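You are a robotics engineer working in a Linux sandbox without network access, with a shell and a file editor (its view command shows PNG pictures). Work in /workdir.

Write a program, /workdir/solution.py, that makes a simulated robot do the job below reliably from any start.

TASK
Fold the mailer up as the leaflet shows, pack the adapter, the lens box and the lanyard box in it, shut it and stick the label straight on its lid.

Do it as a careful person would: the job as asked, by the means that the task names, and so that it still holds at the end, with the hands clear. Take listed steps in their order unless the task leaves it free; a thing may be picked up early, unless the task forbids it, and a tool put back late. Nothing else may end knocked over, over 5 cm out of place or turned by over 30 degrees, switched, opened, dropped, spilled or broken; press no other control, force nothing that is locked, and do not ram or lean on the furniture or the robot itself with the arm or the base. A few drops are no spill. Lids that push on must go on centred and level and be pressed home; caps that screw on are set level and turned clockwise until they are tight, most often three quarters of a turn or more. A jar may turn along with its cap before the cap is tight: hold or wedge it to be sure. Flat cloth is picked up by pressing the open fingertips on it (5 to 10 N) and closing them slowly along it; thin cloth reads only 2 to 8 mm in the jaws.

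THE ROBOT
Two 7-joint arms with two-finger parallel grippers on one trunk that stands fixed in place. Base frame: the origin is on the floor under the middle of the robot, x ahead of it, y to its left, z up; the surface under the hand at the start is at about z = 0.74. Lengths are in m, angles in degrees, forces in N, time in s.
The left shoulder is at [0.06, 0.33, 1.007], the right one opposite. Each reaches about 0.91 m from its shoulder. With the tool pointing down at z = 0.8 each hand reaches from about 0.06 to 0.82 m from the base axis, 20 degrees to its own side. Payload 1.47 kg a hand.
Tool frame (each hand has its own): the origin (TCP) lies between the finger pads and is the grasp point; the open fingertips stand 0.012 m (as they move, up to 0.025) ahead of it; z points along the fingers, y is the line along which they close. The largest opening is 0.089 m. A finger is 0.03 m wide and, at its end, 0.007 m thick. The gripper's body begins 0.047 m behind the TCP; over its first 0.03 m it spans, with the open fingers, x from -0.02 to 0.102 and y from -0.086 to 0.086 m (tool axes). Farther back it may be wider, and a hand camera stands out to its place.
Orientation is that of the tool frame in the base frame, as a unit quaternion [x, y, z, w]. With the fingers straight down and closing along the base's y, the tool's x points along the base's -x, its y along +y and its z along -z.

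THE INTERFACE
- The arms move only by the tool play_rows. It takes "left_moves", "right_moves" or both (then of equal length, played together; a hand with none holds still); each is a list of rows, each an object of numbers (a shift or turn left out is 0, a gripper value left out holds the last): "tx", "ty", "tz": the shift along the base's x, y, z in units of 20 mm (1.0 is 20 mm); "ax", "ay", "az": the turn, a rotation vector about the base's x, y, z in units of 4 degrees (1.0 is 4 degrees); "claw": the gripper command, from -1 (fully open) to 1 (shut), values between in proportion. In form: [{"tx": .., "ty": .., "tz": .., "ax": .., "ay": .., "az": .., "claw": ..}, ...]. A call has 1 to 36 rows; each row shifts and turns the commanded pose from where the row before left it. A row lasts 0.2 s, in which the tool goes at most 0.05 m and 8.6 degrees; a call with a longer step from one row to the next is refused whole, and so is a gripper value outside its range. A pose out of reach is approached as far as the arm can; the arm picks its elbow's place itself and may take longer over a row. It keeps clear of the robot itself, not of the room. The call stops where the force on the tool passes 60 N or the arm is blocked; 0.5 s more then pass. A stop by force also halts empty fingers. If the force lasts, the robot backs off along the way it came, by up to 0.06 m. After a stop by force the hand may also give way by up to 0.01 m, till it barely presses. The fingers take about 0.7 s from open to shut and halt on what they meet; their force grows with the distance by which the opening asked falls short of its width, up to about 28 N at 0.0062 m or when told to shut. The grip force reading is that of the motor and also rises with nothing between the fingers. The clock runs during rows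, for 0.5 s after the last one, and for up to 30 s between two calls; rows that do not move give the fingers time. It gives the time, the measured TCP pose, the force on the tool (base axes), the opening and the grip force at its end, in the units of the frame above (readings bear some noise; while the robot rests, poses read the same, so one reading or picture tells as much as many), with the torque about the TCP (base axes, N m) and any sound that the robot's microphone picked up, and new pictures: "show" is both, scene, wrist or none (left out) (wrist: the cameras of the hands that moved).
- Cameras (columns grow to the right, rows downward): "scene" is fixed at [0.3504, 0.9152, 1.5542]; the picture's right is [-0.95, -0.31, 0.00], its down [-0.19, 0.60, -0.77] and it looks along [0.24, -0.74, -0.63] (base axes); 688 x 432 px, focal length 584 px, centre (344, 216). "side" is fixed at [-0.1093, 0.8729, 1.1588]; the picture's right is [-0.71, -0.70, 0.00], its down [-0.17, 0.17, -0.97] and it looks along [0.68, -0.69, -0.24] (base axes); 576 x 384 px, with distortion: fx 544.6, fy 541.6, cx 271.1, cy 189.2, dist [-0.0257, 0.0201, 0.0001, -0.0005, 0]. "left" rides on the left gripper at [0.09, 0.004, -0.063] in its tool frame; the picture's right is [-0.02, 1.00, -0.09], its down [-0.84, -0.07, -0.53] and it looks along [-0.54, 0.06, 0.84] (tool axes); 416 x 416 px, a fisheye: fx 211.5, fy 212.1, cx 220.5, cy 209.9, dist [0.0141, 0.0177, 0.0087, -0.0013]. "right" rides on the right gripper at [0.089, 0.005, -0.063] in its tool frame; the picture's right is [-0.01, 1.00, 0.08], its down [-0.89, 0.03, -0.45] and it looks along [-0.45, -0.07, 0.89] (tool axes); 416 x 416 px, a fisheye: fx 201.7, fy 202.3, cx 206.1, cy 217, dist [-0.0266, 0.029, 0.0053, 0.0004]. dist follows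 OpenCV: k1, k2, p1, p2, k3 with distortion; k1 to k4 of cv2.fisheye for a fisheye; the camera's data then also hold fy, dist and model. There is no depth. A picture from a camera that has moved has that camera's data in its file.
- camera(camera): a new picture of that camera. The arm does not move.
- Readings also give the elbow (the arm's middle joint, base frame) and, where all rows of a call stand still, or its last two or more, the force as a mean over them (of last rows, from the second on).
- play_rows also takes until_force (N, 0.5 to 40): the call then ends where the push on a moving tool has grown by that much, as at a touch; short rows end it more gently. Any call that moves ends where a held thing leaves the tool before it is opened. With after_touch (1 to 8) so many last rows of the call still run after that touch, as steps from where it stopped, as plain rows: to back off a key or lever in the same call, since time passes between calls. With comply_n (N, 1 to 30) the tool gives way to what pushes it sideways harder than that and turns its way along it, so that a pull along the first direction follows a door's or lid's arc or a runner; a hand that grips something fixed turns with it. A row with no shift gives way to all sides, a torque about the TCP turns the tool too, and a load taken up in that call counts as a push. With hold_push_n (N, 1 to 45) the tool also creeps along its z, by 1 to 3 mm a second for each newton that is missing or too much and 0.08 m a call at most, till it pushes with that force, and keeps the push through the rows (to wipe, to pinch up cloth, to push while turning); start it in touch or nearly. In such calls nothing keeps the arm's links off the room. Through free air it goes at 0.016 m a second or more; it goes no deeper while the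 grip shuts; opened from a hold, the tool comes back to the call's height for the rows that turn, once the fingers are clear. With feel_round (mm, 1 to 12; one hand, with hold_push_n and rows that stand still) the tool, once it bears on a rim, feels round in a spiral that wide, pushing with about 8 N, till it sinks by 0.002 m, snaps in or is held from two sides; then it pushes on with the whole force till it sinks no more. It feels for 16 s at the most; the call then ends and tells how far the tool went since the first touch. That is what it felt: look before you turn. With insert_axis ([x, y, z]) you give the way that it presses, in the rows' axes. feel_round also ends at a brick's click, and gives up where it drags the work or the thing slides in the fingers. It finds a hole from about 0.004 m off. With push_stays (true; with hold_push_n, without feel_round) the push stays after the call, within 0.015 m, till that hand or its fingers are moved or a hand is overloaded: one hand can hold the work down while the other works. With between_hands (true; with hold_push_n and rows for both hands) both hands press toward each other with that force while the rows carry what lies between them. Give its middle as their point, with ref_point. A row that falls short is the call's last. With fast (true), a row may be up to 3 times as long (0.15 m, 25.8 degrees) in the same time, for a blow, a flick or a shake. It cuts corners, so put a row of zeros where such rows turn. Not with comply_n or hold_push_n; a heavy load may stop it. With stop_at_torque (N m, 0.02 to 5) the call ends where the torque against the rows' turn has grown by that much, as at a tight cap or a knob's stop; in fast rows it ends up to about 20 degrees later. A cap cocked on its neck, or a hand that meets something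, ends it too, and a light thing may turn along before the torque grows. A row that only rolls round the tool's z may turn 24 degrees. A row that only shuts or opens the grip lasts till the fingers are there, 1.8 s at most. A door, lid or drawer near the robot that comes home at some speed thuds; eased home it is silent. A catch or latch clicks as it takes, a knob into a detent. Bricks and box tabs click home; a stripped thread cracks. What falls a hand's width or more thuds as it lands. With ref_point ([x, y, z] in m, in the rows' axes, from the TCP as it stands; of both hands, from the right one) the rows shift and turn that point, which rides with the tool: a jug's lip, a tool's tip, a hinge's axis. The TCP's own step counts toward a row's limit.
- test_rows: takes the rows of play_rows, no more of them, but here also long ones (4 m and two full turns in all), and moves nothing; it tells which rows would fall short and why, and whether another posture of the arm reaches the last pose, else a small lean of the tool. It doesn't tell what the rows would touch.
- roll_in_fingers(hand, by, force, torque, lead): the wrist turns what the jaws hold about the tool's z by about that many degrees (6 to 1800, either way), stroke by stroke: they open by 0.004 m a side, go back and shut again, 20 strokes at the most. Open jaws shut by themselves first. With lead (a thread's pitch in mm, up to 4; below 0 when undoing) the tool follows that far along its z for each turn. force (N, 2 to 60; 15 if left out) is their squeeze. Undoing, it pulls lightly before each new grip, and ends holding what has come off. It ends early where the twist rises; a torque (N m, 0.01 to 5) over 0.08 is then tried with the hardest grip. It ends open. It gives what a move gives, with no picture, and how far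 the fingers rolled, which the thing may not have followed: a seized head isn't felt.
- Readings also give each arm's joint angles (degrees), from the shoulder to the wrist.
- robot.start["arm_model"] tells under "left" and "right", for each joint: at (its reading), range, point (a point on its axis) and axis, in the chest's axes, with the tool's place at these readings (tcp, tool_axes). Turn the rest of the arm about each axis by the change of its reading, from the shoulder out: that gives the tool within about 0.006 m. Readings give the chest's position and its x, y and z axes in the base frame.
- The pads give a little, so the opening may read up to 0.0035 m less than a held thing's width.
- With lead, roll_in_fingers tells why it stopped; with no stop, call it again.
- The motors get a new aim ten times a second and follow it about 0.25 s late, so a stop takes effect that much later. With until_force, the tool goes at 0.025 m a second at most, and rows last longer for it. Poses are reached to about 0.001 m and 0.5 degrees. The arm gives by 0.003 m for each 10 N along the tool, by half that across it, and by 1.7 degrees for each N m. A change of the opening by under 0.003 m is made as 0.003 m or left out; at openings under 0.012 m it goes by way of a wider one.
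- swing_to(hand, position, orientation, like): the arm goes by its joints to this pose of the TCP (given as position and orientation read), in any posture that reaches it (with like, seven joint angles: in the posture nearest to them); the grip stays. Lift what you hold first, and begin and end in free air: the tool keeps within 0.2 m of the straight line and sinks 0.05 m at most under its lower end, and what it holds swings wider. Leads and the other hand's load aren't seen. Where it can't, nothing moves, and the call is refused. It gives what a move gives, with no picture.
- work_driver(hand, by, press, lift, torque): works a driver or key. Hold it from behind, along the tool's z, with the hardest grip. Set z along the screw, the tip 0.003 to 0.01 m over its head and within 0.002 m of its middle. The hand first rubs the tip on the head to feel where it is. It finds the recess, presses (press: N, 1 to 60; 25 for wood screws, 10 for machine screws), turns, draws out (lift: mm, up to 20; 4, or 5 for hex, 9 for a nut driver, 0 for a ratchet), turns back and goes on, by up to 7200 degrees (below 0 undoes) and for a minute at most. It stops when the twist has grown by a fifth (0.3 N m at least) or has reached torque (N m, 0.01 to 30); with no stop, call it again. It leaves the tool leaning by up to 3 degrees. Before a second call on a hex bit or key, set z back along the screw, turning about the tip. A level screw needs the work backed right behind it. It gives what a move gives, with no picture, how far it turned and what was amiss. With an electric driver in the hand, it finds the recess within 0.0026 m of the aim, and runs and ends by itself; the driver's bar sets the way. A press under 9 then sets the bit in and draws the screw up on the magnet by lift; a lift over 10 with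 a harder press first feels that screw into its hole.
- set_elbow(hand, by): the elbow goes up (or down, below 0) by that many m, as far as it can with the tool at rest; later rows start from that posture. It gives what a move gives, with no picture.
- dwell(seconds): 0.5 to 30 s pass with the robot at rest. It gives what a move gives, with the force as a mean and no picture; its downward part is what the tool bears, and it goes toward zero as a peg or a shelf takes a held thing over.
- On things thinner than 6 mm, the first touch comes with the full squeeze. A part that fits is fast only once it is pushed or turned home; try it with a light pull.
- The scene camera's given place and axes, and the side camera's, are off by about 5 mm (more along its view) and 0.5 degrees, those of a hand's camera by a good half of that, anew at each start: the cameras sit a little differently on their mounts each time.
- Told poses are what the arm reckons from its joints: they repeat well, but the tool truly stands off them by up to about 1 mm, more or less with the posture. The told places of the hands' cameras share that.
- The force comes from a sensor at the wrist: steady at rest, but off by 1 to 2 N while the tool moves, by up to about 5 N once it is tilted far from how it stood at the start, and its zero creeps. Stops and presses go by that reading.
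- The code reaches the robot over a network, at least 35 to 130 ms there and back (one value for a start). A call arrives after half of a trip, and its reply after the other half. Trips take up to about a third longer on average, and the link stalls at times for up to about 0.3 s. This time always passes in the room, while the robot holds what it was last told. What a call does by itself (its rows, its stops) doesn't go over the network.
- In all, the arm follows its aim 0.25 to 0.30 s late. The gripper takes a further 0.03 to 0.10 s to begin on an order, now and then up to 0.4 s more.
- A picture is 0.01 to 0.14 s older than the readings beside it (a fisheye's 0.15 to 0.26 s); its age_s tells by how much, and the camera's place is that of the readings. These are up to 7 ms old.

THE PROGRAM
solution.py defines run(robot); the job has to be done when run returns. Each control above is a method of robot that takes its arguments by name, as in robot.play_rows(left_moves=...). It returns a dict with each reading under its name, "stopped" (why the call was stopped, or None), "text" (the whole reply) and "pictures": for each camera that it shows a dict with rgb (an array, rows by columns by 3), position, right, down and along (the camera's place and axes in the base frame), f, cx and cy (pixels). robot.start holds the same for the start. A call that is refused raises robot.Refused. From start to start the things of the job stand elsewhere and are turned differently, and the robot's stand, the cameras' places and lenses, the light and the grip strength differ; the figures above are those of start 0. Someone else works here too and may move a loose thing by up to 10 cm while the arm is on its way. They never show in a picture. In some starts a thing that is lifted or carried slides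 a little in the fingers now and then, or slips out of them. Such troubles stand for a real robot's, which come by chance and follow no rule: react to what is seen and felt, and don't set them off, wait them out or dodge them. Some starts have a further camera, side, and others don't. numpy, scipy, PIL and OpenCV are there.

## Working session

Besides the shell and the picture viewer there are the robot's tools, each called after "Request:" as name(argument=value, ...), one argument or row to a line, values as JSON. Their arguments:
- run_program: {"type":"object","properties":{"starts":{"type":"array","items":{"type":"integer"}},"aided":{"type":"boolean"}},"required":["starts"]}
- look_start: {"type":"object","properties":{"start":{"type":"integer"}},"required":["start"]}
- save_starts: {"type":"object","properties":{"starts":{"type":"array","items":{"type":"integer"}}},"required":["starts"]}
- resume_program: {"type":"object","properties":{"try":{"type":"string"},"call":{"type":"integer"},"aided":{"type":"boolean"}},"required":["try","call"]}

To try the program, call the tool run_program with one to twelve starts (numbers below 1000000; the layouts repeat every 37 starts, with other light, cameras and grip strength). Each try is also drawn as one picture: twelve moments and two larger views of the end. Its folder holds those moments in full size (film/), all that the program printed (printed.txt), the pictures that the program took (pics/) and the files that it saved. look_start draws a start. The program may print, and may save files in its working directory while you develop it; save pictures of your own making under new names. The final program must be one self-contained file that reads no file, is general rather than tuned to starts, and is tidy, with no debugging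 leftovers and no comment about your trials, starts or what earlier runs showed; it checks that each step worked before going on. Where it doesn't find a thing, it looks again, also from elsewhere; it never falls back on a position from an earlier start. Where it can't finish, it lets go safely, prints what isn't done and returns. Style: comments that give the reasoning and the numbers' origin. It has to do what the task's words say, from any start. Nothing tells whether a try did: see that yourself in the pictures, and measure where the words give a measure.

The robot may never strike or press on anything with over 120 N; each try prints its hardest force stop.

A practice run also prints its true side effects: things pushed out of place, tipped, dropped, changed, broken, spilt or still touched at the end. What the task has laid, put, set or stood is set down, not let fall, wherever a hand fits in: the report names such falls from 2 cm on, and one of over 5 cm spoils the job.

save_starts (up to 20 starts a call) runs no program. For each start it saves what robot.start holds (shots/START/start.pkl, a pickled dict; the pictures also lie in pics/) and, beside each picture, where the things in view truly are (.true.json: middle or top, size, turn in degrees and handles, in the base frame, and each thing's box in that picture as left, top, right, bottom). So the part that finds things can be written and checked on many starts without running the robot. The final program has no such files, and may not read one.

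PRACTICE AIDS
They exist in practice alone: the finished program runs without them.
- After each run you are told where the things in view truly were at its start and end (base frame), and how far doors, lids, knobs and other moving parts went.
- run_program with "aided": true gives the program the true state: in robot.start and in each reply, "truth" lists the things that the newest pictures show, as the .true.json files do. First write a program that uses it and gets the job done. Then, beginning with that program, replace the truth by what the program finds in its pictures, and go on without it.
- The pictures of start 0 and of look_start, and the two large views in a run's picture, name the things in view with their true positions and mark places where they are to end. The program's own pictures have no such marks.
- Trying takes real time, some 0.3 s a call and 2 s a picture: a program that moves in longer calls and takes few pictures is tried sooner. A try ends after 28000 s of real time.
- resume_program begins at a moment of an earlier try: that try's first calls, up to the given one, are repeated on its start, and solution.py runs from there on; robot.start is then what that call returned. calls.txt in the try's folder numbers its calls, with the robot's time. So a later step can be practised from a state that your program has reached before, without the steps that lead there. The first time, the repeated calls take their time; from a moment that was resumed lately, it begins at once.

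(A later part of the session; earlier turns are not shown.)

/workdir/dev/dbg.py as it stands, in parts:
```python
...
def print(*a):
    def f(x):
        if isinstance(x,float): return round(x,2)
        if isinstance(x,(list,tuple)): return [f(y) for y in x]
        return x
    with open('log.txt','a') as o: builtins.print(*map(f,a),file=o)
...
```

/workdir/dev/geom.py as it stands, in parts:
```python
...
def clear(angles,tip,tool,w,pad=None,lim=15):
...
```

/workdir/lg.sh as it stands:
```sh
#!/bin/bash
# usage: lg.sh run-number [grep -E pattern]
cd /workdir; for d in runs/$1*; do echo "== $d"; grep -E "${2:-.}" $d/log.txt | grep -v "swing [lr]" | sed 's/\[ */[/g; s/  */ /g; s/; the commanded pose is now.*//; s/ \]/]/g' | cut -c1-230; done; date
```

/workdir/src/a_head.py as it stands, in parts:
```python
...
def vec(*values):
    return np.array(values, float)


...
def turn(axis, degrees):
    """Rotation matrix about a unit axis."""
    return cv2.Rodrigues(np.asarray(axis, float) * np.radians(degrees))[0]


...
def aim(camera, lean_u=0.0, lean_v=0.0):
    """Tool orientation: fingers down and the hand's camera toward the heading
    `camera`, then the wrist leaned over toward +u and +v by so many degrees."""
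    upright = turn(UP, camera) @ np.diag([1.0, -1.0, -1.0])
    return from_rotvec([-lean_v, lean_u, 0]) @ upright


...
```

```bash
cd /workdir && ./lg.sh 074 | head -120; cat dev/geom.py
```

```text
== runs/074_start3
## 4 fold the back wall call 98 t=190
 104 loc l m0.89/293 mv [0 0 0] d[-0.1 -0.3 -0.5] t0 F(83) B(-0) lid(1) 
 111 held L [-75 205 35] w0.0 [0 0 -2] R [18 -18 5] w0.0 [-1 2 30] d[-12.8 -6. 4.5] t0 B=14 LW=29 lid=7 
 113 up L [-66 29 169] w0.0 [0 0 0] R [19 -17 5] w0.0 [-1 0 30] d[-12.8 -5. 4.5] t0 B=6 
 119 loc r m0.70/278 mv [14 2 -5] d[-0.7 -0.3 -0.1] t5 B=6(-1) LW=10 lid=-2(1) 
TROUBLE Trouble('the back wall has not come up')
 120 fail L [-92 182 74] w0.0 [0 0 0] d[-0.7 -0.3 -0.1] t5 B=6 LW=10 
 121 fail R [185 12 124] w0.0 [-1 0 0] d[-0.7 -0.3 -0.1] t5 B=6 LW=10 
 135 loc l m0.86/290 mv [0 -1 0] d[-0.5 -1.4 0.] t5 F(86) B(2) lid(-3) 
 143 loc l m0.85/294 mv [0 -2 0] d[0.3 -0.9 -0.3] t6 F(87) B(2) lid(-2) 
 150 held L [-47 219 34] w0.0 [0 0 -1] R [24 -11 5] w0.0 [0 1 30] d[-6.6 4.3 -1.3] t0 B=20 LW=18 lid=4 
 152 up L [-53 50 168] w0.0 [-1 3 0] R [23 -10 5] w0.0 [1 -3 31] d[-6. 8.6 -4.3] t0 B=89 LW=10 lid=7 
 158 loc r m0.68/207 mv [9 -13 5] d[1.4 -2.6 1.] t0 B=44(39) LW=10 lid=1(5) 
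 162 held L [-52 202 73] w0.0 [0 0 0] R [176 -4 4] w69.6 [-2 -2 31] d[1.1 -4.6 0.] t0 LW=10 
 165 pressed L [60 11 38] w0.0 [-4 6 32] R [175 -1 4] w69.6 [1 -3 30] d[-0.5 -1.4 0.] t0 B=143 RW=-6 
 [167] STOP stopped in row 4 (right hand): the held thing left the tool
 179 loc l m0.60/296 mv [0 0 -1] d[0.1 -0.2 -0.5] t0 LW=10 RW=-6 B(79) lid(3) 
## 5 x call 179 t=366
## 6 fold the left side call 179 t=366
 183 loc l m0.69/207 mv [-1 0 0] d[-0.5 -0.5 -0.6] t0 LO=0(-0) LW=10 RW=-6 F(82) B(79) lid(3) 
 191 loc l m0.67/207 mv [-3 1 0] d[-3.3 -0.4 -0.1] t0 LO=0(-1) LW=10 RW=-6 F(83) B(79) lid(2) 
 195 front ear L [-77 -24 26] w0.0 [-1 1 0] R [41 -47 24] w3.1 [0 0 6] d[-3.3 0.6 -0.1] t0 F=88 LFE=147 LW=10 
 198 back ear L [-76 33 26] w0.0 [-1 0 0] R [41 -48 24] w3.1 [0 0 6] d[-4.3 -1.4 -0.1] t0 B=70 F=88 LBE=137 LFE=83 LW=10 
 204 loc l m0.76/174 mv [2 0 0] d[-1.6 -0.1 0.1] t0 B=70(74) F=88(87) LW=10 lid=1(-4) 
ears [86, 78]
 207 under L [-198 -12 50] w0.0 [0 1 0] R [45 -47 47] w2.9 [-1 0 5] d[-8.6 -1. 0.1] t14 RT=9 
 209 90 L [-104 -10 93] w0.0 [0 0 0] R [40 -48 23] w2.9 [1 -1 7] d[-2.6 -0.1 0.1] t0 LFE=89 LO=87 LW=10 
 212 loc l m0.82/183 mv [1 0 0] d[-1.2 0.7 -0.1] t0 B=70(74) F=88(87) LI=1(0) LT=1(0) LW=10 lid(-5) LO(45) 
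 216 loc l m0.72/224 mv [0 -15 0] d[-0.6 -0.3 -0.1] t0 B=77(80) LW=10 lid=13(7) F(83) LO(44) 
 219 45 L [-103 -5 91] w55.7 [-2 0 1] R [68 59 118] w3.1 [0 0 12] d[-2.6 -0.2 -1.1] t0 LBE=92 LFE=94 LI=13 LO=91 LT=27 LW=10 lid=13 
 221 130 L [-81 -5 36] w47.3 [0 1 3] R [68 59 118] w3.1 [-1 0 12] d[-2.6 -0.2 -1.1] t0 LBE=91 LFE=91 LI=75 LO=90 LT=70 LW=10 lid=12 
 [222] STOP stopped in row 6 (left hand): the held thing left the tool
 224 seat L [-90 -7 24] w10.1 [0 0 8] R [68 58 118] w3.1 [-3 0 11] d[-0.7 -3.3 -0.1] t0 LBE=90 LFE=90 LI=118 LO=90 LT=62 LW=10 lid=12 
 226 home L [-89 -8 76] w0.0 [0 1 0] R [67 58 118] w3.1 [-2 -1 12] d[-1.7 -2.3 -0.1] t0 LBE=77 LI=70 LO=52 LT=37 LW=10 lid=12 
 228 130 L [-83 -7 51] w51.1 [-4 -3 28] R [67 57 118] w3.1 [1 1 11] d[-4.7 -5.2 -0.1] t0 LBE=75 LI=48 LT=69 LW=10 lid=12 
 230 seat L [-116 -9 33] w24.0 [-15 -5 32] R [66 45 119] w4.3 [12 1 12] d[-19. -14.7 -4.1] t0 LBE=74 LFE=56 LI=-22 LO=11 LT=145 LW=10 lid=0 RW=5 
 [231] STOP stopped in row 24 (left hand): the held thing left the tool
 233 home L [-90 -21 75] w0.0 [0 0 0] R [67 47 119] w3.1 [-1 1 12] d[-1.9 -15.3 -0.1] t0 LBE=78 LI=10 LO=24 LT=80 LW=10 lid=2 
 235 130 L [-82 -21 36] w45.6 [0 0 0] R [67 47 119] w3.1 [-1 1 13] d[-1.9 -15.3 -0.1] t0 LBE=78 LI=9 LO=24 LT=80 LW=10 lid=2 
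 237 seat L [-92 -21 20] w6.5 [0 1 1] R [67 47 119] w2.9 [-1 0 12] d[-1.9 -15.3 -0.1] t0 LBE=76 LI=11 LO=16 LT=85 LW=10 lid=2 
 239 home L [-90 -20 75] w0.0 [0 0 0] R [67 48 119] w2.9 [-1 0 12] d[-1.9 -14.3 -0.1] t0 LBE=76 LFE=79 LI=8 LO=17 LT=77 LW=10 lid=2 
TROUBLE Trouble("the side wall's tab has not clicked home")
 244 fail L [-202 -14 125] w0.0 [0 1 0] R [67 48 119] w2.9 [-1 0 12] d[-1.9 -14.3 -0.1] t0 B=88 LI=8 LT=77 LW=10 lid=2 
 245 fail R [67 48 119] w2.9 [-1 0 12] d[-1.9 -14.3 -0.1] t0 B=88 LI=8 LT=77 LW=10 lid=2 
 259 loc l m0.71/205 mv [1 9 -3] d[-1.2 -0.3 -0.1] t0 LBE=76 LFE=79 LI=8 LO=17(20) LT=77 LW=10 F(80) B(85) lid(-4) 
 264 loc l m0.68/208 mv [0 -6 0] d[-0.8 -0.5 0.4] t0 B=83(87) LI=8 LT=77 LW=10 lid=8(2) F(83) LO(21) 
 267 45 L [-101 -5 91] w56.4 [0 1 0] R [68 52 119] w3.1 [-2 0 14] d[-0.9 -0.5 -0.6] t0 LBE=76 LFE=79 LI=8 LT=77 LW=10 lid=7 
 269 130 L [-80 -5 35] w46.3 [1 0 0] R [68 52 119] w3.1 [-2 0 14] d[-0.9 -0.5 -0.6] t0 LBE=76 LFE=79 LI=8 LT=77 LW=10 lid=7 
 271 seat L [-92 -8 19] w6.5 [0 1 0] R [67 53 119] w3.1 [-1 0 13] d[-1.8 -1.5 0.4] t0 LBE=75 LFE=85 LI=8 LO=16 LT=78 LW=10 lid=7 
 273 home L [-90 -5 75] w0.0 [0 0 0] R [67 53 119] w2.9 [-2 0 13] d[-1.9 0.5 -0.6] t0 LBE=75 LFE=80 LI=5 LT=73 LW=10 lid=7 
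 275 130 L [-81 -4 35] w46.3 [0 0 0] R [67 53 119] w3.1 [-1 1 13] d[-1.9 0.5 -0.6] t0 LBE=75 LFE=80 LI=5 LT=73 LW=10 lid=7 
 277 seat L [-93 -7 19] w6.5 [0 0 0] R [68 51 119] w3.1 [-1 0 14] d[-1.8 -1.5 -0.6] t0 LBE=74 LFE=84 LI=5 LT=73 LW=10 lid=6 
 279 home L [-91 -5 74] w0.0 [0 0 0] R [67 53 119] w2.9 [-2 1 13] d[-1.9 0.5 -0.6] t0 LBE=69 LFE=80 LI=4 LT=71 LW=10 lid=7 
 281 130 L [-82 -5 35] w46.3 [0 1 0] R [67 53 119] w3.1 [-1 1 14] d[-1.9 0.5 -0.6] t0 LBE=69 LFE=80 LI=4 LT=71 LW=10 lid=7 
 283 seat L [-93 -5 19] w6.7 [0 0 0] R [67 53 119] w3.1 [-2 1 13] d[-1.9 0.5 -0.6] t0 LBE=68 LFE=84 LI=4 LT=71 LW=10 lid=7 
 285 home L [-90 -5 75] w0.0 [0 1 0] R [67 54 119] w3.1 [-2 0 14] d[-1.9 1.5 -0.6] t0 LBE=65 LFE=79 LI=3 LT=70 LW=10 lid=7 
TROUBLE Trouble("the side wall's tab has not clicked home")
 289 fail L [-203 3 124] w0.0 [0 1 0] R [67 54 119] w3.1 [-2 0 13] d[-1.9 1.5 -0.6] t0 B=82 LI=3 LT=70 LW=10 lid=8 
 290 fail R [67 54 119] w3.1 [-2 0 13] d[-1.9 1.5 -0.6] t0 B=82 LI=3 LT=70 LW=10 lid=8 
 305 loc l m0.66/207 mv [-3 -1 -1] d[-3.9 -0.9 -0.] t0 LBE=65 LFE=79 LI=3 LO=17(26) LT=70 LW=10 F(84) B(83) lid(-1) 
 313 loc l m0.70/208 mv [2 1 0] d[-2.3 -0.2 -0.4] t0 LBE=65 LFE=79 LI=3 LO=17(22) LT=70 LW=10 F(83) B(82) lid(-4) 
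 318 loc l m0.69/202 mv [1 -8 0] d[-0.6 -0. 0.2] t0 B=82(85) LI=3 LT=70 LW=10 lid=8(3) F(83) LO(20) 
 321 45 L [-99 -8 91] w56.4 [0 0 0] R [69 54 118] w3.1 [-1 0 12] d[-0.6 -0. 0.2] t0 LBE=65 LFE=79 LI=3 LT=72 LW=10 lid=8 
 323 130 L [-80 -6 35] w45.6 [0 0 0] R [69 54 118] w3.1 [-1 1 12] d[-0.6 -0. 0.2] t0 LBE=65 LFE=79 LI=3 LT=72 LW=10 lid=8 
 325 seat L [-91 -7 18] w6.7 [0 0 0] R [68 54 118] w3.1 [-1 0 12] d[-1.6 -0. 0.2] t0 LBE=65 LFE=86 LI=5 LO=15 LT=76 LW=10 lid=8 
 327 home L [-89 -5 75] w0.0 [0 0 0] R [68 54 118] w3.1 [-2 1 12] d[-1.6 1. -0.8] t0 LBE=65 LFE=80 LI=4 LT=73 LW=10 lid=8 
 329 130 L [-82 -4 35] w46.3 [0 1 0] R [68 54 118] w3.1 [-2 0 13] d[-1.6 1. -0.8] t0 LBE=65 LFE=80 LI=4 LT=73 LW=10 lid=8 
 331 seat L [-92 -4 19] w6.5 [0 0 0] R [68 54 118] w3.1 [-1 0 11] d[-1.6 1. -0.8] t0 LBE=65 LFE=85 LI=4 LT=73 LW=10 lid=8 
 333 home L [-90 -3 74] w0.0 [0 0 0] R [67 55 118] w3.1 [-2 0 10] d[-1.6 2. -0.8] t0 LBE=62 LFE=82 LI=3 LT=70 LW=10 lid=8 
 335 130 L [-82 -4 34] w46.1 [0 0 0] R [68 53 118] w3.1 [-1 0 11] d[-1.6 1. -0.8] t0 LBE=62 LFE=82 LI=3 LT=70 LW=10 lid=8 
 337 seat L [-93 -5 18] w6.0 [0 1 0] R [68 54 118] w3.1 [-1 0 11] d[-1.6 1. -0.8] t0 LBE=62 LFE=85 LI=3 LT=70 LW=10 lid=8 
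 339 home L [-91 -3 75] w0.0 [0 0 0] R [68 54 118] w3.1 [-2 0 11] d[-1.6 2. -0.8] t0 LBE=60 LFE=81 LI=2 LT=70 LW=10 lid=8 
TROUBLE Trouble("the side wall's tab has not clicked home")
 344 fail L [-200 3 125] w0.0 [0 0 0] R [69 53 118] w3.1 [-2 0 11] d[-0.6 1. -0.8] t0 LI=2 LT=70 LW=10 lid=8 
 345 fail R [69 53 118] w3.1 [-2 0 11] d[-0.6 1. -0.8] t0 LI=2 LT=70 LW=10 lid=8 
FAILED Trouble("the side wall's tab has not clicked home")
 356 fail L [-250 -2 211] w16.1 [0 0 0] d[-0.7 3.9 1.2] t0 LI=2 LW=10 
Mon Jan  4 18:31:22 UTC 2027
"design-time clearance checks"
import sys
for f in ('a_head','b_arm','c_model'): exec(open(f'/workdir/src/{f}.py').read())
def _box(x0,x1,y0,y1,z0,z1,st=3):
    g=[np.linspace(a,b,int(abs(b-a)/st)+2) for a,b in((x0,x1),(y0,y1),(z0,z1))]
    P=np.stack(np.meshgrid(*g,indexing='ij'),-1); m=np.ones(P.shape[:3],bool); m[1:-1,1:-1,1:-1]=False
    return P[m]
def _link(a,b,hx,r):
    return np.vstack([_box(-hx,hx,p[0]-r,p[0]+r,p[1]-r,p[1]+r,4) for p in np.linspace(a,b,10)])
def gripper(w):
    zt=finger_length(w); G={}; h=w/2
    el=(51+35*(w/OPEN)**0.8-5, -44-26*w/OPEN)
    for s,n in((1,'+'),(-1,'-')):
        G['finger'+n]=np.vstack([_box(-15,15,h,h+6.5,zt-12,zt),_box(-15.5,15.5,h,h+12.5,zt-42,zt-12)])*[1,s,1]
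        G['link'+n]=np.vstack([_link((h+8,zt-46),(h+22,zt-62),13,5),_link((h+8,zt-46),(20,-85),13,5),_link((h+22,zt-62),el,7,5),_link(el,(45,-88),7,5)])*[1,s,1]
    B=_box(-1,1,-51,51,-145,-42,4); B=_box(-30,30,-51,51,-145,-42,4); B[:,0]*=(22+15*(-42-B[:,2])/103)/30; G['body']=B
    a,z=np.meshgrid(np.arange(0,360,6),np.arange(-290,-144,4)); G['wrist']=np.stack([42*cos(a),42*sin(a),z],-1).reshape(-1,3)
    G['cam']=np.vstack([_box(-13,13,-13,13,-13,13)@turn((0,1,0),30)+[97,4,-74]]+[_box(-4,4,-4,4,-4,4)+p for p in np.linspace([35,4,-125],[90,4,-80],12)])
    G['box']=_box(-57,-32,-17,17,-122,-82)
    return G
def poly_dist(P,poly):
    A=poly[:,:2];B=np.roll(A,-1,0);p=P[:,None,:2];d=B-A
    t=np.clip(((p-A)*d).sum(-1)/(d*d).sum(-1),0,1); e=np.linalg.norm(p-A-t[...,None]*d,axis=-1).min(1)
    c=((A[:,1]>p[...,1])!=(B[:,1]>p[...,1]))&(p[...,0]<A[:,0]+(p[...,1]-A[:,1])*d[:,0]/np.where(d[:,1]==0,1e-9,d[:,1]))
    e[c.sum(1)%2==1]=0
    return np.hypot(e,np.maximum(np.abs(P[:,2]-CARD/2)-CARD/2,0))
def place(tip,tool,w,pad=None):
    side=0 if pad is None else np.sign(np.array(pad)@tool[:,1])
    p=np.array(tip)-tool@vec(0,side*w/2,finger_length(w))
    return {k:v@tool.T+p for k,v in gripper(w).items()}
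def clear(angles,tip,tool,w,pad=None,lim=15):
    G=place(tip,tool,w,pad); poses=panel_poses(angles); out=[]
    for k,P in G.items():
        if P[:,2].min()<lim: out.append((P[:,2].min(),k,'table'))
        for n,pn in PANELS.items():
            R,t=poses[n]; Q=(P-t)@R; Q=Q[np.abs(Q[:,2])<lim+3]
            if len(Q):
                d=poly_dist(Q,pn.outline).min()
                if d<lim: out.append((d,k,n))
    return ', '.join(f'{k}/{n} {d:.0f}' for d,k,n in sorted(out))
np.set_printoptions(precision=1,suppress=True,linewidth=200)
def pdist(angles,name,G):
    R,t=panel_poses(angles)[name]; Q=(np.vstack(list(G.values()))-t)@R; Q=Q[np.abs(Q[:,2])<10]
    return poly_dist(Q,PANELS[name].outline).min() if len(Q) else 9
def sweep(angles,name,wps,step=1,n=8,lim=8):
    "pushes panel `name` along the waypoints (tip,tool,w)"
    angles=dict(angles); last=wps[0]
    for wp in wps:
        for t in np.linspace(0,1,n+1)[1:]:
            tip=np.array(last[0])*(1-t)+np.array(wp[0])*t; tool=from_rotvec(t*turn_between(last[1],wp[1]))@last[1]; w=last[2]*(1-t)+wp[2]*t
            G=place(tip,tool,w); k=0
            while pdist(angles,name,G)<0.4 and k<60: angles[name]=angles.get(name,0)+step; k+=1
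        last=wp; print(wp[0],name,angles.get(name,0),'|',clear(angles,*wp,lim=lim))
    return angles
```

```bash
cd /workdir && ./lg.sh 066 | sed -n '/^## 4/,/^## 8/p'
```

```text
## 4 raise the back wall call 87 t=162
 91 under L [-64 226 18] w0.0 [0 -1 0] d[-5.1 0.7 -0.] t17 F=90 RFE=-23 RO=10 
 95 held L [-52 223 37] w0.0 [-1 -1 -1] R [29 -18 6] w0.0 [-1 2 30] d[-3.1 -0.4 -0.] t1 B=12 LFE=-23 lid=9 RFE=-23 
 101 loc l m0.85/175 mv [1 -3 2] d[-0.9 -0.2 0.1] t0 RFE=-23 
 limits LJ4min=21
## 5 crease the back wall call 101 t=191
 105 pressed L [-23 11 27] w0.0 [0 5 24] R [207 0 2] w0.0 [1 -3 31] d[-0.9 -0.2 0.1] t0 B=151 F=78 LBE=-36 RBE=-36 
 111 loc l m0.66/151 mv [-3 0 0] d[-3.4 0.1 0.2] t0 LBE=-15 LFE=-23 RFE=-23 
## 6 fold the left side call 111 t=213
 117 loc l m0.74/151 mv [3 0 0] d[-0.9 -0.2 0.3] t0 LBE=-15 LFE=-23 RFE=-23 
 120 loc l m0.72/134 mv [1 0 0] d[-1. 0.1 0.4] t0 B=83(85) F=89(87) lid=-0(-4) RBE=-15 RFE=-23 
 123 front ear L [-75 -24 26] w0.0 [-1 0 1] R [46 -46 24] w3.2 [1 -1 7] d[0. 1.1 0.4] t0 LBE=-15 LFE=149 RFE=-23 
 126 back ear L [-76 29 26] w0.0 [-1 -1 0] R [46 -47 24] w3.2 [0 -1 7] d[-1. 0.1 0.4] t0 B=74 LBE=137 LFE=83 RFE=-23 
 129 loc l m0.90/145 mv [0 0 0] d[0. 0.2 0.5] t0 B=73(75) F=89(87) lid=-0(-4) RBE=-15 RFE=-23 
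ears [86, 78]
 132 under L [-196 -11 50] w0.0 [-1 -1 0] d[-5. 0.5 0.5] t17 RBE=-13 RFE=-23 RO=10 
 134 90 L [-104 -10 92] w0.0 [-1 -1 0] R [46 -47 24] w2.9 [0 0 8] d[0. 0.2 0.5] t0 LFE=89 LI=5 LO=87 LT=5 RFE=-23 
 137 loc l m0.91/149 mv [0 0 0] d[0.1 0.3 0.4] t0 B=73(75) F=89(87) LI=1(-1) LT=1(1) RBE=-13 RFE=-23 
 141 loc l m0.93/169 mv [5 -6 0] d[-0.5 -0.6 -0.3] t0 B=85(86) lid=6(4) RBE=-13 RFE=-23 
 144 45 L [-104 -6 91] w55.7 [-3 -1 1] R [67 51 120] w2.9 [1 -1 9] d[-0.5 -0.6 -0.3] t0 LBE=90 LFE=90 LI=14 LO=90 LT=26 RBE=-13 
 146 130 L [-82 -7 36] w46.7 [0 0 2] R [67 51 120] w2.9 [0 -1 10] d[-0.5 -0.6 -0.3] t0 LBE=90 LFE=90 LI=44 LO=90 LT=96 
 148 seat L [-90 -7 26] w9.6 [-1 -5 14] R [67 51 120] w2.9 [-1 -1 9] d[0.5 -0.6 -0.3] t0 LBE=90 LFE=90 LI=111 LO=90 LT=69 
 [149] play_rows: ['heard: click']
 150 home L [-89 -6 62] w0.0 [0 0 18] R [67 50 120] w3.2 [0 -2 10] d[0.5 -0.6 -0.3] t0 LBE=89 LFE=89 LI=84 LO=90 LT=95 RBE=-13 
 153 loc l m0.91/128 mv [-1 2 0] d[-0.2 0.4 -0.3] t3 B=88(87) LT=95 lid=5(1) RBE=-13 RFE=-23 
## 7 fold the right side call 155 t=289
 162 loc r m0.74/205 mv [-1 -2 0] d[-0.9 -1.3 -0.4] t0 LT=95 RBE=-13 RFE=-23 
 165 loc r m0.68/160 mv [0 0 0] d[-0.5 -1.4 -0.2] t0 B=88(88) F=89(88) LI=84 LT=95 lid=1(0) 
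 168 loc r m0.68/156 mv [1 -1 0] d[-0.1 -0.5 0.2] t0 B=88(88) F=89(88) LI=84 LT=95 lid=1(0) 
 171 front ear L [-46 -47 25] w2.9 [0 -1 8] R [75 -24 24] w0.0 [1 0 -1] d[-0.1 -0.5 0.2] t0 LI=84 LT=95 RBE=-13 RFE=149 
 174 back ear L [-46 -47 24] w3.2 [1 0 7] R [76 24 24] w0.0 [0 -2 0] d[0.8 -2.5 -0.8] t0 LI=84 LT=95 RBE=148 RFE=83 
 177 loc r m0.89/166 mv [-1 0 0] d[-0.6 -1. 0.1] t0 B=90(89) F=89(88) LI=84 LT=95 lid=1(0) 
ears [84, 84]
 180 under R [197 -10 47] w0.0 [0 -1 0] d[5.4 -1. 0.1] t17 LI=84 LT=95 
 182 90 L [-45 -48 25] w2.9 [0 0 7] R [104 -9 90] w0.0 [1 -1 0] d[-0.6 -1. 0.1] t1 LI=84 LT=95 RI=5 RO=88 RT=5 
 185 loc r m0.84/182 mv [0 0 0] d[-0.6 -1. 0.1] t1 B=90(90) F=89(88) LI=84 LT=95 lid=1(0) RI=1(-3) 
 188 45 L [-46 -48 25] w2.9 [0 0 8] R [102 -6 89] w56.0 [2 -1 1] d[-0.6 -1. 0.1] t1 LI=84 LT=95 RFE=90 RI=13 RO=90 RT=30 
 190 130 L [-46 -48 24] w2.9 [-1 0 8] R [80 -6 34] w46.4 [-1 -1 2] d[-0.6 -1. 0.1] t0 LI=84 LT=95 RBE=90 RFE=90 RI=42 RO=90 RT=99 
 192 seat L [-45 -48 24] w3.2 [1 0 7] R [91 -6 22] w9.6 [1 -6 12] d[-0.6 -1. 0.1] t0 LI=85 LT=94 RBE=90 RFE=90 RI=112 RO=90 RT=68 
 [193] play_rows: ['heard: click']
 194 home L [-46 -48 24] w2.9 [1 0 6] R [88 -6 62] w0.0 [1 -3 23] d[-1.6 -1. 0.1] t0 LI=85 LT=94 RFE=90 RI=85 RO=90 RT=94 
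 197 loc r m0.92/130 mv [1 0 0] d[-1. -1.5 0.1] t0 B=90(89) F=89(88) LI=85 LT=94 lid=1(1) 
 pose [554.5 -1. 739.9] -89.88
DONE 371.3 550.19
== runs/066_start24
## 0 find the things call 0 t=0
 touch 745.72 seen 746.39 true 745.93
## 1 lay the blank ready call 42 t=76
 46 loc r m0.97/232 mv [0 0 0] d[-0.4 -1.2 -0.5] t0 
 48 pinch R [-203 0 0] w84.2 [1 -1 3] d[-0.4 -1.2 -0.5] t0 
 52 loc r m0.98/235 mv [1 0 0] d[0.7 -1.2 0.2] t0 
 pose [524.8 -150.7 745.7] -89.78
## 2 raise the front wall call 53 t=100
 57 loc r m0.95/154 mv [0 1 0] d[0.3 0.3 0.3] t0 
 59 pinch R [204 0 0] w84.2 [0 -2 4] d[0.3 0.3 0.3] t0 
 65 astride L [35 -63 44] w64.4 [-1 0 0] d[12.3 0.3 0.3] t15 
 67 gripped L [24 -64 68] w4.3 [-1 0 3] d[9.3 2.3 0.3] t19 F=45 LO=10 
 69 down L [31 -64 23] w3.6 [1 2 -1] R [203 -2 0] w84.2 [-2 -4 2] d[1.3 3.3 -0.7] t1 F=46 
 [71] play_rows: ['left hand out of reach, approached as far as the arm can: row 9 (row 9: the arm is stretched; short by 0.005 m and 5.0 degrees)']
FAILED Trouble('out of reach in row 9')
 74 fail L [31 -39 32] w2.6 [0 0 2] d[0.3 -1.7 0.3] t3 F=104 
== runs/066_start3
## 0 find the things call 0 t=0
 touch 739.83 seen 738.94 true 739.93
## 1 lay the blank ready call 40 t=69
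 44 loc r m0.96/148 mv [-1 1 0] d[0.2 0.9 -0.5] t0 
 46 pinch R [204 -1 0] w84.0 [1 0 3] d[0.2 0.9 -0.5] t0 
 50 loc r m0.97/156 mv [0 -2 0] d[0.7 0.2 0.2] t0 
 pose [493.2 15.3 739.8] -89.8
## 2 raise the front wall call 51 t=89
 55 loc r m0.95/149 mv [0 0 0] d[0.6 0. 0.3] t0 
 57 pinch R [204 0 0] w84.0 [0 0 2] d[0.6 0. 0.3] t0 
 63 astride L [34 -63 44] w64.1 [0 0 0] d[11.6 0. 0.3] t15 
 65 gripped L [23 -65 66] w5.3 [1 1 2] d[9.7 2.9 -0.7] t19 F=43 LO=10 
 67 down L [31 -64 23] w4.3 [1 2 -1] R [204 -1 1] w84.0 [-2 -3 2] d[0.7 4. -0.7] t1 F=44 
 70 turned L [32 -37 32] w2.9 [0 0 1] d[0.6 -2. 0.3] t4 F=107 
 73 loc r m0.97/250 mv [-2 -3 1] d[0.5 -0.4 0.1] t0 F=57(57) 
 limits LJ4=162
## 3 crease the front wall call 73 t=126
 80 pressed L [-32 -28 19] w0.0 [4 -1 13] R [32 22 7] w0.0 [-1 2 33] d[1.9 -7.3 4.1] t0 F=144 LFE=-22 RFE=-22 
 87 loc l m0.91/289 mv [-1 3 -4] d[-0.2 -0.3 -0.1] t0 F=82(81) LFE=-8 RFE=-8 
## 4 raise the back wall call 87 t=161
 91 under L [-65 226 18] w0.0 [0 0 0] d[-6.3 0.4 -0.1] t17 F=90 RBE=4 RFE=-11 RO=10 
 95 held L [-51 224 38] w0.0 [-1 0 -1] R [26 -20 5] w0.0 [0 1 29] d[-5.3 0.5 -0.1] t0 B=13 LFE=-8 lid=9 RFE=-8 
 101 loc l m0.83/235 mv [4 -5 2] d[-1.3 -0.3 -0.3] t0 LFE=-8 RFE=-8 
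## 5 crease the back wall call 101 t=192
 105 pressed L [-19 31 22] w0.0 [0 3 14] R [207 -2 2] w0.0 [1 -2 30] d[1.6 21.7 -6.3] t0 B=138 RFE=-8 
 111 loc l m0.83/219 mv [1 -24 7] d[-1.6 -0.3 -0.4] t0 RFE=-8 
## 6 fold the left side call 111 t=214
 117 loc l m0.84/206 mv [0 0 0] d[-1.8 -0. -0.4] t0 LFE=-8 RFE=-8 
 120 loc l m0.84/159 mv [1 -1 0] d[-1. 0.2 -0.5] t0 B=76(76) F=89(87) lid=1(1) RFE=-8 
 123 front ear L [-75 -23 26] w0.0 [-1 1 0] R [44 -48 24] w3.1 [0 -1 8] d[-1. 0.2 -0.5] t0 LFE=148 RFE=-8 
 126 back ear L [-75 35 26] w0.0 [-1 -1 0] R [45 -47 24] w3.1 [0 0 6] d[-2.1 -0.8 0.5] t0 B=64 LBE=138 LFE=85 RFE=-8 
 129 loc l m0.95/169 mv [1 0 0] d[0. 0. -0.5] t0 B=64(66) F=88(87) RFE=-8 
ears [86, 78]
 132 under L [-196 -13 49] w0.0 [1 0 0] R [49 -47 46] w2.9 [-1 0 5] d[-7.1 -1.4 0.5] t14 RFE=-8 RT=9 
 134 90 L [-103 -11 92] w0.0 [-1 0 0] R [44 -47 24] w2.9 [0 0 7] d[-1.1 -0.9 0.5] t0 LFE=89 LI=4 LO=88 LT=5 RFE=-8 
 137 loc l m0.90/189 mv [0 0 0] d[-0.1 -0.5 0.3] t0 B=64(66) F=88(87) LI=1(0) LT=1(1) RFE=-8 
 152 loc l m0.63/249 mv [13 -12 1] d[15.2 20.1 0.3] t9 B=65(86) LO=44(48) lid=33(2) 
 155 45 L [-90 16 91] w56.9 [-2 0 0] R [71 79 118] w3.1 [1 1 6] d[10.4 21.6 0.3] t4 LBE=97 LFE=112 LI=12 LO=94 LT=33 lid=33 
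 157 130 L [-72 16 41] w49.9 [-5 -1 12] R [70 77 119] w3.1 [2 1 7] d[8.2 19.8 0.3] t0 B=58 LBE=95 LFE=106 LI=44 LO=93 LT=82 lid=32 
 159 seat L [-90 17 27] w10.1 [-9 -3 17] R [69 76 119] w3.1 [8 2 8] d[2.3 18.4 -0.7] t0 B=59 LBE=90 LFE=90 LI=102 LO=90 LT=78 lid=31 
 161 home L [-79 9 53] w0.0 [1 0 5] R [70 77 118] w3.1 [-1 1 7] d[11.8 19.6 1.3] t0 F=80 LBE=89 LFE=89 LI=99 LO=89 LT=80 lid=33 
 164 loc l m0.83/236 mv [-11 -23 -1] d[0.1 -1.6 0.5] t2 B=59(55) LT=80 lid=33(34) 
## 7 fold the right side call 166 t=317
 174 loc r m0.75/190 mv [-4 -6 -4] d[0.8 -0.7 -0.2] t0 LI=99 LT=80 RFE=-8 
 177 loc r m0.77/149 mv [0 -2 1] d[0.5 -2.4 0.5] t2 B=64(63) F=91(90) LI=99 LT=80 lid=16(18) 
 180 loc r m0.82/141 mv [-1 2 0] d[-0.2 1. -0.3] t0 B=64(64) F=89(87) LI=99 LT=80 
 183 front ear L [-45 -47 25] w3.1 [0 0 8] R [73 -24 26] w0.0 [0 1 0] d[-0.2 2. -0.3] t0 LI=99 LT=80 RFE=150 
 186 back ear L [-45 -47 24] w3.1 [0 1 7] R [74 42 26] w0.0 [-1 0 1] d[0.8 0. -1.3] t0 LI=99 LT=80 RBE=143 RFE=86 
 189 loc r m0.84/172 mv [0 0 0] d[-0.4 0.8 -0.3] t0 B=60(61) F=89(87) LI=99 LT=80 
ears [86, 80]
 192 under R [193 -10 50] w0.0 [-1 0 0] d[4.6 0.8 -0.3] t18 LI=99 LT=80 
 194 90 L [-44 -47 25] w2.9 [-1 0 10] R [101 -10 93] w0.0 [0 0 1] d[0.6 0.8 -0.3] t0 LI=99 LT=80 RFE=89 RI=4 RO=89 RT=5 
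 197 loc r m0.82/185 mv [0 0 0] d[-0.6 0.6 -0.2] t0 B=61(62) F=88(87) LI=99 LT=80 RI=1(-2) RT=1(1) 
 200 45 L [-44 -48 25] w2.9 [-2 1 10] R [100 -7 92] w55.7 [2 -1 1] d[1.4 -0.4 -0.2] t0 LI=99 LT=80 RBE=90 RFE=90 RI=12 RO=90 RT=29 
 202 130 L [-44 -47 24] w2.9 [0 0 8] R [78 -6 37] w46.8 [1 0 3] d[0.4 0.6 -0.2] t0 LI=99 LT=80 RBE=90 RFE=90 RI=39 RO=90 RT=98 
 [203] play_rows: ['heard: click']
 204 seat L [-44 -48 24] w3.1 [-2 1 7] R [90 -6 26] w10.1 [3 -3 16] d[1.4 -0.4 -0.2] t0 LI=99 LT=80 RBE=90 RFE=90 RI=100 RO=90 RT=80 
 206 home L [-44 -48 23] w2.9 [0 1 7] R [87 -6 62] w0.0 [0 1 17] d[0.4 0.6 -0.2] t0 LI=99 LT=80 RBE=89 RFE=89 RI=84 RO=90 RT=95 
 209 loc r m0.86/139 mv [0 -1 0] d[-0. 0.7 -0.2] t0 B=61(63) F=89(88) LI=99 LT=80 RI=84 
 pose [480.7 17. 739.8] -90.19
DONE 402.1 620.43
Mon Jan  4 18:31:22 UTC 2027
```

```bash
cd /workdir && cat dev/mock.py dev/poses.py dev/p1.py; ls tmp | head -50
```

```text
"reach check: mock.py first last [layouts]"
exec(open("/workdir/dev/off.py").read())
import builtins
START=pickle.load(open('/workdir/shots/0/start.pkl','rb')); POSES=pickle.load(open('/workdir/tmp/poses.pkl','rb'))
POSES[24]=(dict(x=525,y=-150,z=746,yaw=-90),dict(x=525,y=-105,z=746,yaw=-90),truth(24))
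REAL={h:Arm(ARM_START,h) for h in HANDS}
for a in REAL.values(): a.limits[:,6]=-173,173; a.limits[0,3]=30
class Robot:
    class Refused(Exception): pass
    def __init__(s):
        s.start=START; s.r=dict(START,stopped=None,text=''); s.t=0; s.log={}; s.trace=[]
        s.p={h:1000*np.array(START[h+'_position']) for h in HANDS}; s.R={h:Rotation.from_quat(START[h+'_orientation']).as_matrix() for h in HANDS}; s.q={h:np.array(START[h+'_joint angles']) for h in HANDS}; s.w=dict.fromkeys(HANDS,OPEN)
    def out(s):
        for h in HANDS: s.r.update({h+'_position':s.p[h]/1000,h+'_orientation':Rotation.from_matrix(s.R[h]).as_quat(),h+'_joint angles':s.q[h],h+'_gripper_width':s.w[h]/1000})
        return dict(s.r)
    def play_rows(s,**k):
        f=sys._getframe(); w=[]
        while f:
            if f.f_code.co_filename.endswith(('f_job.py','g_pack.py')) and f.f_code.co_name not in('go','travel'): w.append(f'{f.f_code.co_name}:{f.f_lineno}')
            f=f.f_back
        n=max(len(k.get(h+'_moves',[])) for h in HANDS); s.t+=0.2*n+0.6
        for i in range(n):
          for h in HANDS:
            if h+'_moves' not in k: continue
            r=k[h+'_moves'][i]; d=vec(r['tx'],r['ty'],r['tz'],r['ax'],r['ay'],r['az'])
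            if 'claw' in r: s.w[h]=(1-r['claw'])/2*OPEN
            if np.abs(d).max()<1e-6: continue
            s.p[h]=s.p[h]+20*d[:3]; s.R[h]=from_rotvec(4*d[3:])@s.R[h]; q,m=REAL[h].solve(s.p[h],s.R[h],s.q[h]); s.q[h]=q
            for key,val,lim in(('miss',m,1),('J3',abs(q[2]),65),('J4',q[3],168)):
                if val>lim: K=f'{w[0]} {h[0].upper()}{key}'; s.log[K]=max(s.log.get(K,0),int(val))
          s.trace.append((w[0],dict(s.p),dict(s.R),dict(s.w)))
        return s.out()
    def swing_to(s,hand,position,orientation,like): s.q[hand]=np.array(like); s.t+=2; return s.out()
    def dwell(s,seconds): s.t+=seconds; return s.out()
def check(*a): pass
def print(*a): pass
def flap_angle(*a): return 85
class Mock(Job):
    def note(s,*a): pass
    def look(s,side): return None
    def locate(s,*a,**k): return None
def job(s):
    F,B,T=POSES[s]; R=Robot(); J=Mock(R); J.mailer={**dict.fromkeys(PANELS,0.0),**F}; J.T=T
    class P: box_place=lambda f:frame_of(B)
    J.plan=P; J.place=J.frame; J.feeder=tv(T['label'],F['z']); J.park(1); J.park(-1); return J,R
if __name__=='__main__':
    a,b=map(int,sys.argv[1:3])
    for s in map(int,sys.argv[3:]) if sys.argv[3:] else POSES:
        J,R=job(s)
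        if a>7: J.mailer.update(POSES[s][1],front=89,back=89); J.place=J.frame
        for n,f in J.steps()[a:b+1]: f()
        builtins.print(s,[int(POSES[s][a>7][k]) for k in('x','y','yaw')],int(R.t),'; '.join(f'{k} {v}' for k,v in R.log.items()))
"work poses of all layouts -> tmp/poses.pkl"
from p1 import *
out={}
for s in range(37):
    try: T,M,tray,feeder,label,im=layout(s)
    except KeyError as e: print(s,e); continue
    g=np.median(im[150:200,150:280].reshape(-1,3)[np.ptp(im[150:200,150:280].reshape(-1,3),axis=1)<50],axis=0)
    h=cv2.cvtColor(np.float32(im/g),cv2.COLOR_RGB2HSV); m=np.uint8((abs(h[...,0]-43)<23)&(h[...,1]>0.4)&(h[...,2]>.3)); b=np.zeros_like(m)
    for p in PANELS.values(): cv2.fillPoly(b,[px(M.point(p.outline))],1)
    m[cv2.dilate(b,square(11))>0]=0; m[160:]=0; q=np.argwhere(cv2.medianBlur(m,3)); q=np.stack([1100-3*q[:,0],650-3*q[:,1]],-1)
    leaf=[np.vstack([q+35*vec(cos(a),sin(a)) for a in range(0,360,45)])] if len(q) else []
    P=Floorplan(tray,[feeder,label]+leaf,np.vstack([tray,feeder,M.point(BLANK*0.9)]),{-1:vec(60,330),1:vec(60,-330)})
    a=np.argmin(P.work_cost(FLAT_WORK)+0.01*P.work_cost(BOX_WORK)); F=P.frame(a,M.origin[2]); B=P.box_place(F); b=np.argmin(P.distance(B))
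    rooms=lambda W,n:[int(P.room(d,w).flat[n]) for d,w in((P.low,W[0]),(P.tall,W[1]),(P.table,BASE))]
    out[s]=(values_of(F),values_of(B),T); print(s,F.origin[:2],F.yaw,rooms(FLAT_WORK,a),B.origin[:2],B.yaw,rooms(BOX_WORK,b))
pickle.dump(out,open('/workdir/tmp/poses.pkl','wb'))
from off import *
import util
def layout(s):
    T=truth(s)
    for k in (37,74): 
        for n,t in truth(s+k).items(): T.setdefault(n,t)
    z=1000*T['mailer']['foot_top_z'][0]; M=frame_of(tv(T['mailer'],z)); c=util.load(f'/workdir/shots/{s}/pics/000_scene.png')
    tr=T['picking tray']; tray=frame_of(tv(tr,z)).point(SQUARE*1000*np.array(tr['size'])); G=frame_of(tv(T['label'],z))
    feeder=G.point(SQUARE*FEEDER_SIZE+FEEDER_MIDDLE); label=G.point(SQUARE*LABEL_SIZE)
    X,Y=np.meshgrid(np.arange(1100,250,-3),np.arange(650,-650,-3),indexing='ij'); P=np.stack([X,Y,X*0+z],-1)
    im=np.ascontiguousarray(c.sample(P/1000))
    return T,M,tray,feeder,label,im
def px(P): return np.int32(np.stack([(650-P[:,1])/3,(1100-P[:,0])/3],-1))
if __name__=='__main__':
  ims=[]
  for s in map(int,sys.argv[1:]):
    try: T,M,tray,feeder,label,im=layout(s); t0=time.time()
    except KeyError as e: print(s,e); continue
    g=np.median(im[150:200,150:280].reshape(-1,3)[np.ptp(im[150:200,150:280].reshape(-1,3),axis=1)<50],axis=0)
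    h=cv2.cvtColor(np.float32(im/g),cv2.COLOR_RGB2HSV); m=np.uint8((abs(h[...,0]-43)<23)&(h[...,1]>0.4)&(h[...,2]>.3)); b=np.zeros_like(m)
    for p in PANELS.values(): cv2.fillPoly(b,[px(M.point(p.outline))],1)
    m[cv2.dilate(b,square(11))>0]=0; m[160:]=0; q=np.argwhere(cv2.medianBlur(m,3)); q=np.stack([1100-3*q[:,0],650-3*q[:,1]],-1)
    leaf=[np.vstack([q+35*vec(cos(a),sin(a)) for a in range(0,360,45)])] if len(q) else []
    if leaf: cv2.polylines(im,[cv2.convexHull(px(leaf[0]))],True,(0,255,0))
    P=Floorplan(tray,[feeder,label]+leaf,np.vstack([tray,feeder,M.point(BLANK*0.9)]),{-1:vec(60,330),1:vec(60,-330)})
    F=M; legs=[]
    try:
      while (c:=P.next_carry(F)) and len(legs)<5:
        rm=P.room(P.low,BLANK); legs.append((tuple(c[0]),len(c[1]),int(min(rm.flat[np.argmin(P.distance(f))] for f in c[1])),round(float(max(P._strain(c[0]).flat[[np.argmin(P.distance(f)) for f in c[1]]])),1))); F=c[1][-1]
    except Trouble as e: legs.append(e)
    B=P.box_place(F); a=np.argmin(P.distance(F)); b=np.argmin(P.distance(B))
    rooms=lambda W,n:[int(P.room(d,w).flat[n]) for d,w in((P.low,W[0]),(P.tall,W[1]),(P.table,BASE))]
    print(s,legs,'A',F.origin[:2],F.yaw,rooms(FLAT_WORK,a),'B',B.origin[:2],B.yaw,rooms(BOX_WORK,b),f'{time.time()-t0:.0f}s')
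    for p in PANELS.values(): cv2.polylines(im,[px(F.point(p.outline))],True,(255,0,0))
    cv2.polylines(im,[px(B.point(BASE))],True,(0,0,255)); cv2.polylines(im,[px(feeder)],True,(0,255,0)); cv2.putText(im,str(s),(5,20),0,0.7,(255,0,0),2); ims.append(im)
  mont(ims,'/workdir/tmp/a.png',4)
a.png
b.png
m0.png
m1.png
poses.pkl
s.py
t.py
```

```bash
cd /workdir/dev && cat > ../tmp/t.py <<'E'
exec(open('/workdir/dev/geom.py').read())
def tipc(tip,tool,deg,ang={}):
    # mirrored frame: hand at +u, blank tipped about u=-115 so that +u rises
    R=turn((0,-1,0),deg); p=vec(-115,0,0)
    return clear(ang,p+R.T@(np.array(tip)-p),R.T@tool,0,lim=12)
for name,tool,v in(('180/-5',aim(180,53,-5),218),('180/0',aim(180,53),226),('90/-8',aim(90,53,-8),216),('90/-12',aim(90,53,-12),220),('135',aim(135,53,-5),220),('225',aim(225,53,-5),220)):
    print(name)
    for u,z in((150,100),(137,60),(125,18),(90,18),(58,18)): print('  ',u,z,tipc((u,v,z),tool,17))
    print('   t14',tipc((58,v,18),tool,14))
E
python ../tmp/t.py
```

```text
180/-5
   150 100 box/table -0, finger-/table 4, finger+/table 4
   137 60 box/table -35, finger-/table -31, finger+/table -30, body/table -18, link-/table -15, link+/table -14, wrist/table 2
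   125 18 box/table -71, finger-/table -67, finger+/table -67, body/table -54, link-/table -52, link+/table -51, wrist/table -35
   90 18 box/table -61, finger-/table -57, finger+/table -57, body/table -44, link-/table -42, link+/table -41, wrist/table -24, body/right wing 7
   58 18 box/table -52, finger-/table -48, finger+/table -47, body/table -35, link-/table -32, link+/table -31, wrist/table -15, body/right wing 0, link-/right wing 1, finger+/tuck 8, finger-/tuck 9, finger-/lid 11
   t14 finger-/table -39, finger+/table -38, box/table -37, body/table -22, link-/table -21, link+/table -20, body/right wing 0, finger+/tuck 0, link-/right wing 0, finger-/tuck 0, wrist/table 3, finger-/lid 8, link-/lid 10
180/0
   150 100 box/table 1, finger+/table 4, finger-/table 4
   137 60 box/table -34, finger+/table -30, finger-/table -30, link+/table -14, link-/table -14, body/table -14, wrist/table 2
   125 18 box/table -70, finger+/table -67, finger-/table -67, link+/table -51, link-/table -51, body/table -51, wrist/table -34
   90 18 box/table -60, finger+/table -57, finger-/table -57, link+/table -41, link-/table -41, body/table -41, wrist/table -24, body/right wing 11
   58 18 box/table -51, finger+/table -47, finger-/table -47, link+/table -32, link-/table -32, body/table -31, wrist/table -15, body/right wing 0, link-/right wing 2, finger-/tuck 9, finger+/tuck 9
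   t14 finger+/table -38, finger-/table -38, box/table -35, link+/table -20, link-/table -20, body/table -19, body/right wing 0, link-/right wing 0, finger-/tuck 0, finger+/tuck 0, wrist/table 3
90/-8
   150 100 body/table -10, link+/table -9, finger+/table 9
   137 60 body/table -44, link+/table -44, finger+/table -26, finger-/table -18, box/table -2, link-/table -1, wrist/table 1, cam/table 5
   125 18 body/table -81, link+/table -80, finger+/table -62, finger-/table -54, box/table -39, link-/table -38, wrist/table -36, cam/table -32
   90 18 body/table -70, link+/table -70, finger+/table -52, finger-/table -44, box/table -29, link-/table -27, wrist/table -25, cam/table -22
   58 18 body/table -61, link+/table -61, finger+/table -43, finger-/table -35, box/table -19, link-/table -18, wrist/table -16, cam/table -12, body/right wing 6, link-/lid 10, finger-/lid 11, finger-/tuck 11, link-/right wing 11
   t14 body/table -48, link+/table -48, finger+/table -33, finger-/table -26, link-/table -7, box/table -5, cam/table 1, finger-/tuck 2, finger-/lid 2, wrist/table 2, link-/lid 7, finger-/right wing 8, body/right wing 9, link-/right wing 11
90/-12
   150 100 body/table -11, link+/table -10, finger+/table 8
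   137 60 body/table -46, link+/table -44, finger+/table -26, finger-/table -18, box/table -6, link-/table -2, wrist/table -0, cam/table 9
   125 18 body/table -82, link+/table -81, finger+/table -63, finger-/table -55, box/table -42, link-/table -39, wrist/table -37, cam/table -28
   90 18 body/table -72, link+/table -71, finger+/table -53, finger-/table -45, box/table -32, link-/table -28, wrist/table -27, cam/table -18
   58 18 body/table -63, link+/table -61, finger+/table -43, finger-/table -36, box/table -23, link-/table -19, wrist/table -18, cam/table -8, body/right wing 5, link-/lid 10, finger-/tuck 11, link-/right wing 11, finger-/lid 12, box/right wing 12
   t14 body/table -50, link+/table -48, finger+/table -34, finger-/table -27, box/table -9, link-/table -8, wrist/table 0, finger-/tuck 2, finger-/lid 3, cam/table 6, link-/lid 7, body/right wing 8, finger-/right wing 9, link-/tuck 11, link-/right wing 12
135
   150 100 body/table -7, link+/table 3, box/table 3, finger+/table 4, finger-/table 8
   137 60 body/table -41, link+/table -31, box/table -31, finger+/table -31, finger-/table -27, link-/table -10, wrist/table 2
   125 18 body/table -78, link+/table -68, box/table -68, finger+/table -68, finger-/table -64, link-/table -46, wrist/table -35
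   90 18 body/table -67, link+/table -58, box/table -58, finger+/table -57, finger-/table -53, link-/table -36, wrist/table -24, link-/right wing 4, body/right wing 5
   58 18 body/table -58, link+/table -49, box/table -48, finger+/table -48, finger-/table -44, link-/table -27, wrist/table -15, body/right wing 0, link-/right wing 3, finger-/tuck 4, link-/tuck 12
   t14 body/table -45, finger+/table -39, link+/table -36, finger-/table -35, box/table -33, link-/table -16, finger-/tuck 0, body/right wing 2, wrist/table 3, finger+/tuck 4, link-/right wing 7
225
   150 100 body/table -9, link-/table -1, finger-/table 4, box/table 7, finger+/table 9
   137 60 body/table -44, link-/table -35, finger-/table -31, box/table -28, finger+/table -26, link+/table -8, wrist/table 2
   125 18 body/table -80, link-/table -72, finger-/table -67, box/table -64, finger+/table -62, link+/table -45, wrist/table -35
   90 18 body/table -70, link-/table -62, finger-/table -57, box/table -54, finger+/table -52, link+/table -35, wrist/table -24
   58 18 body/table -61, link-/table -52, finger-/table -48, box/table -45, finger+/table -43, link+/table -25, wrist/table -15, finger+/tuck 5, body/right wing 10, link+/tuck 12
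   t14 body/table -47, link-/table -40, finger-/table -38, finger+/table -33, box/table -29, link+/table -14, finger+/tuck 0, wrist/table 3, body/right wing 4, finger-/tuck 4, finger-/lid 10, finger+/lid 12
```

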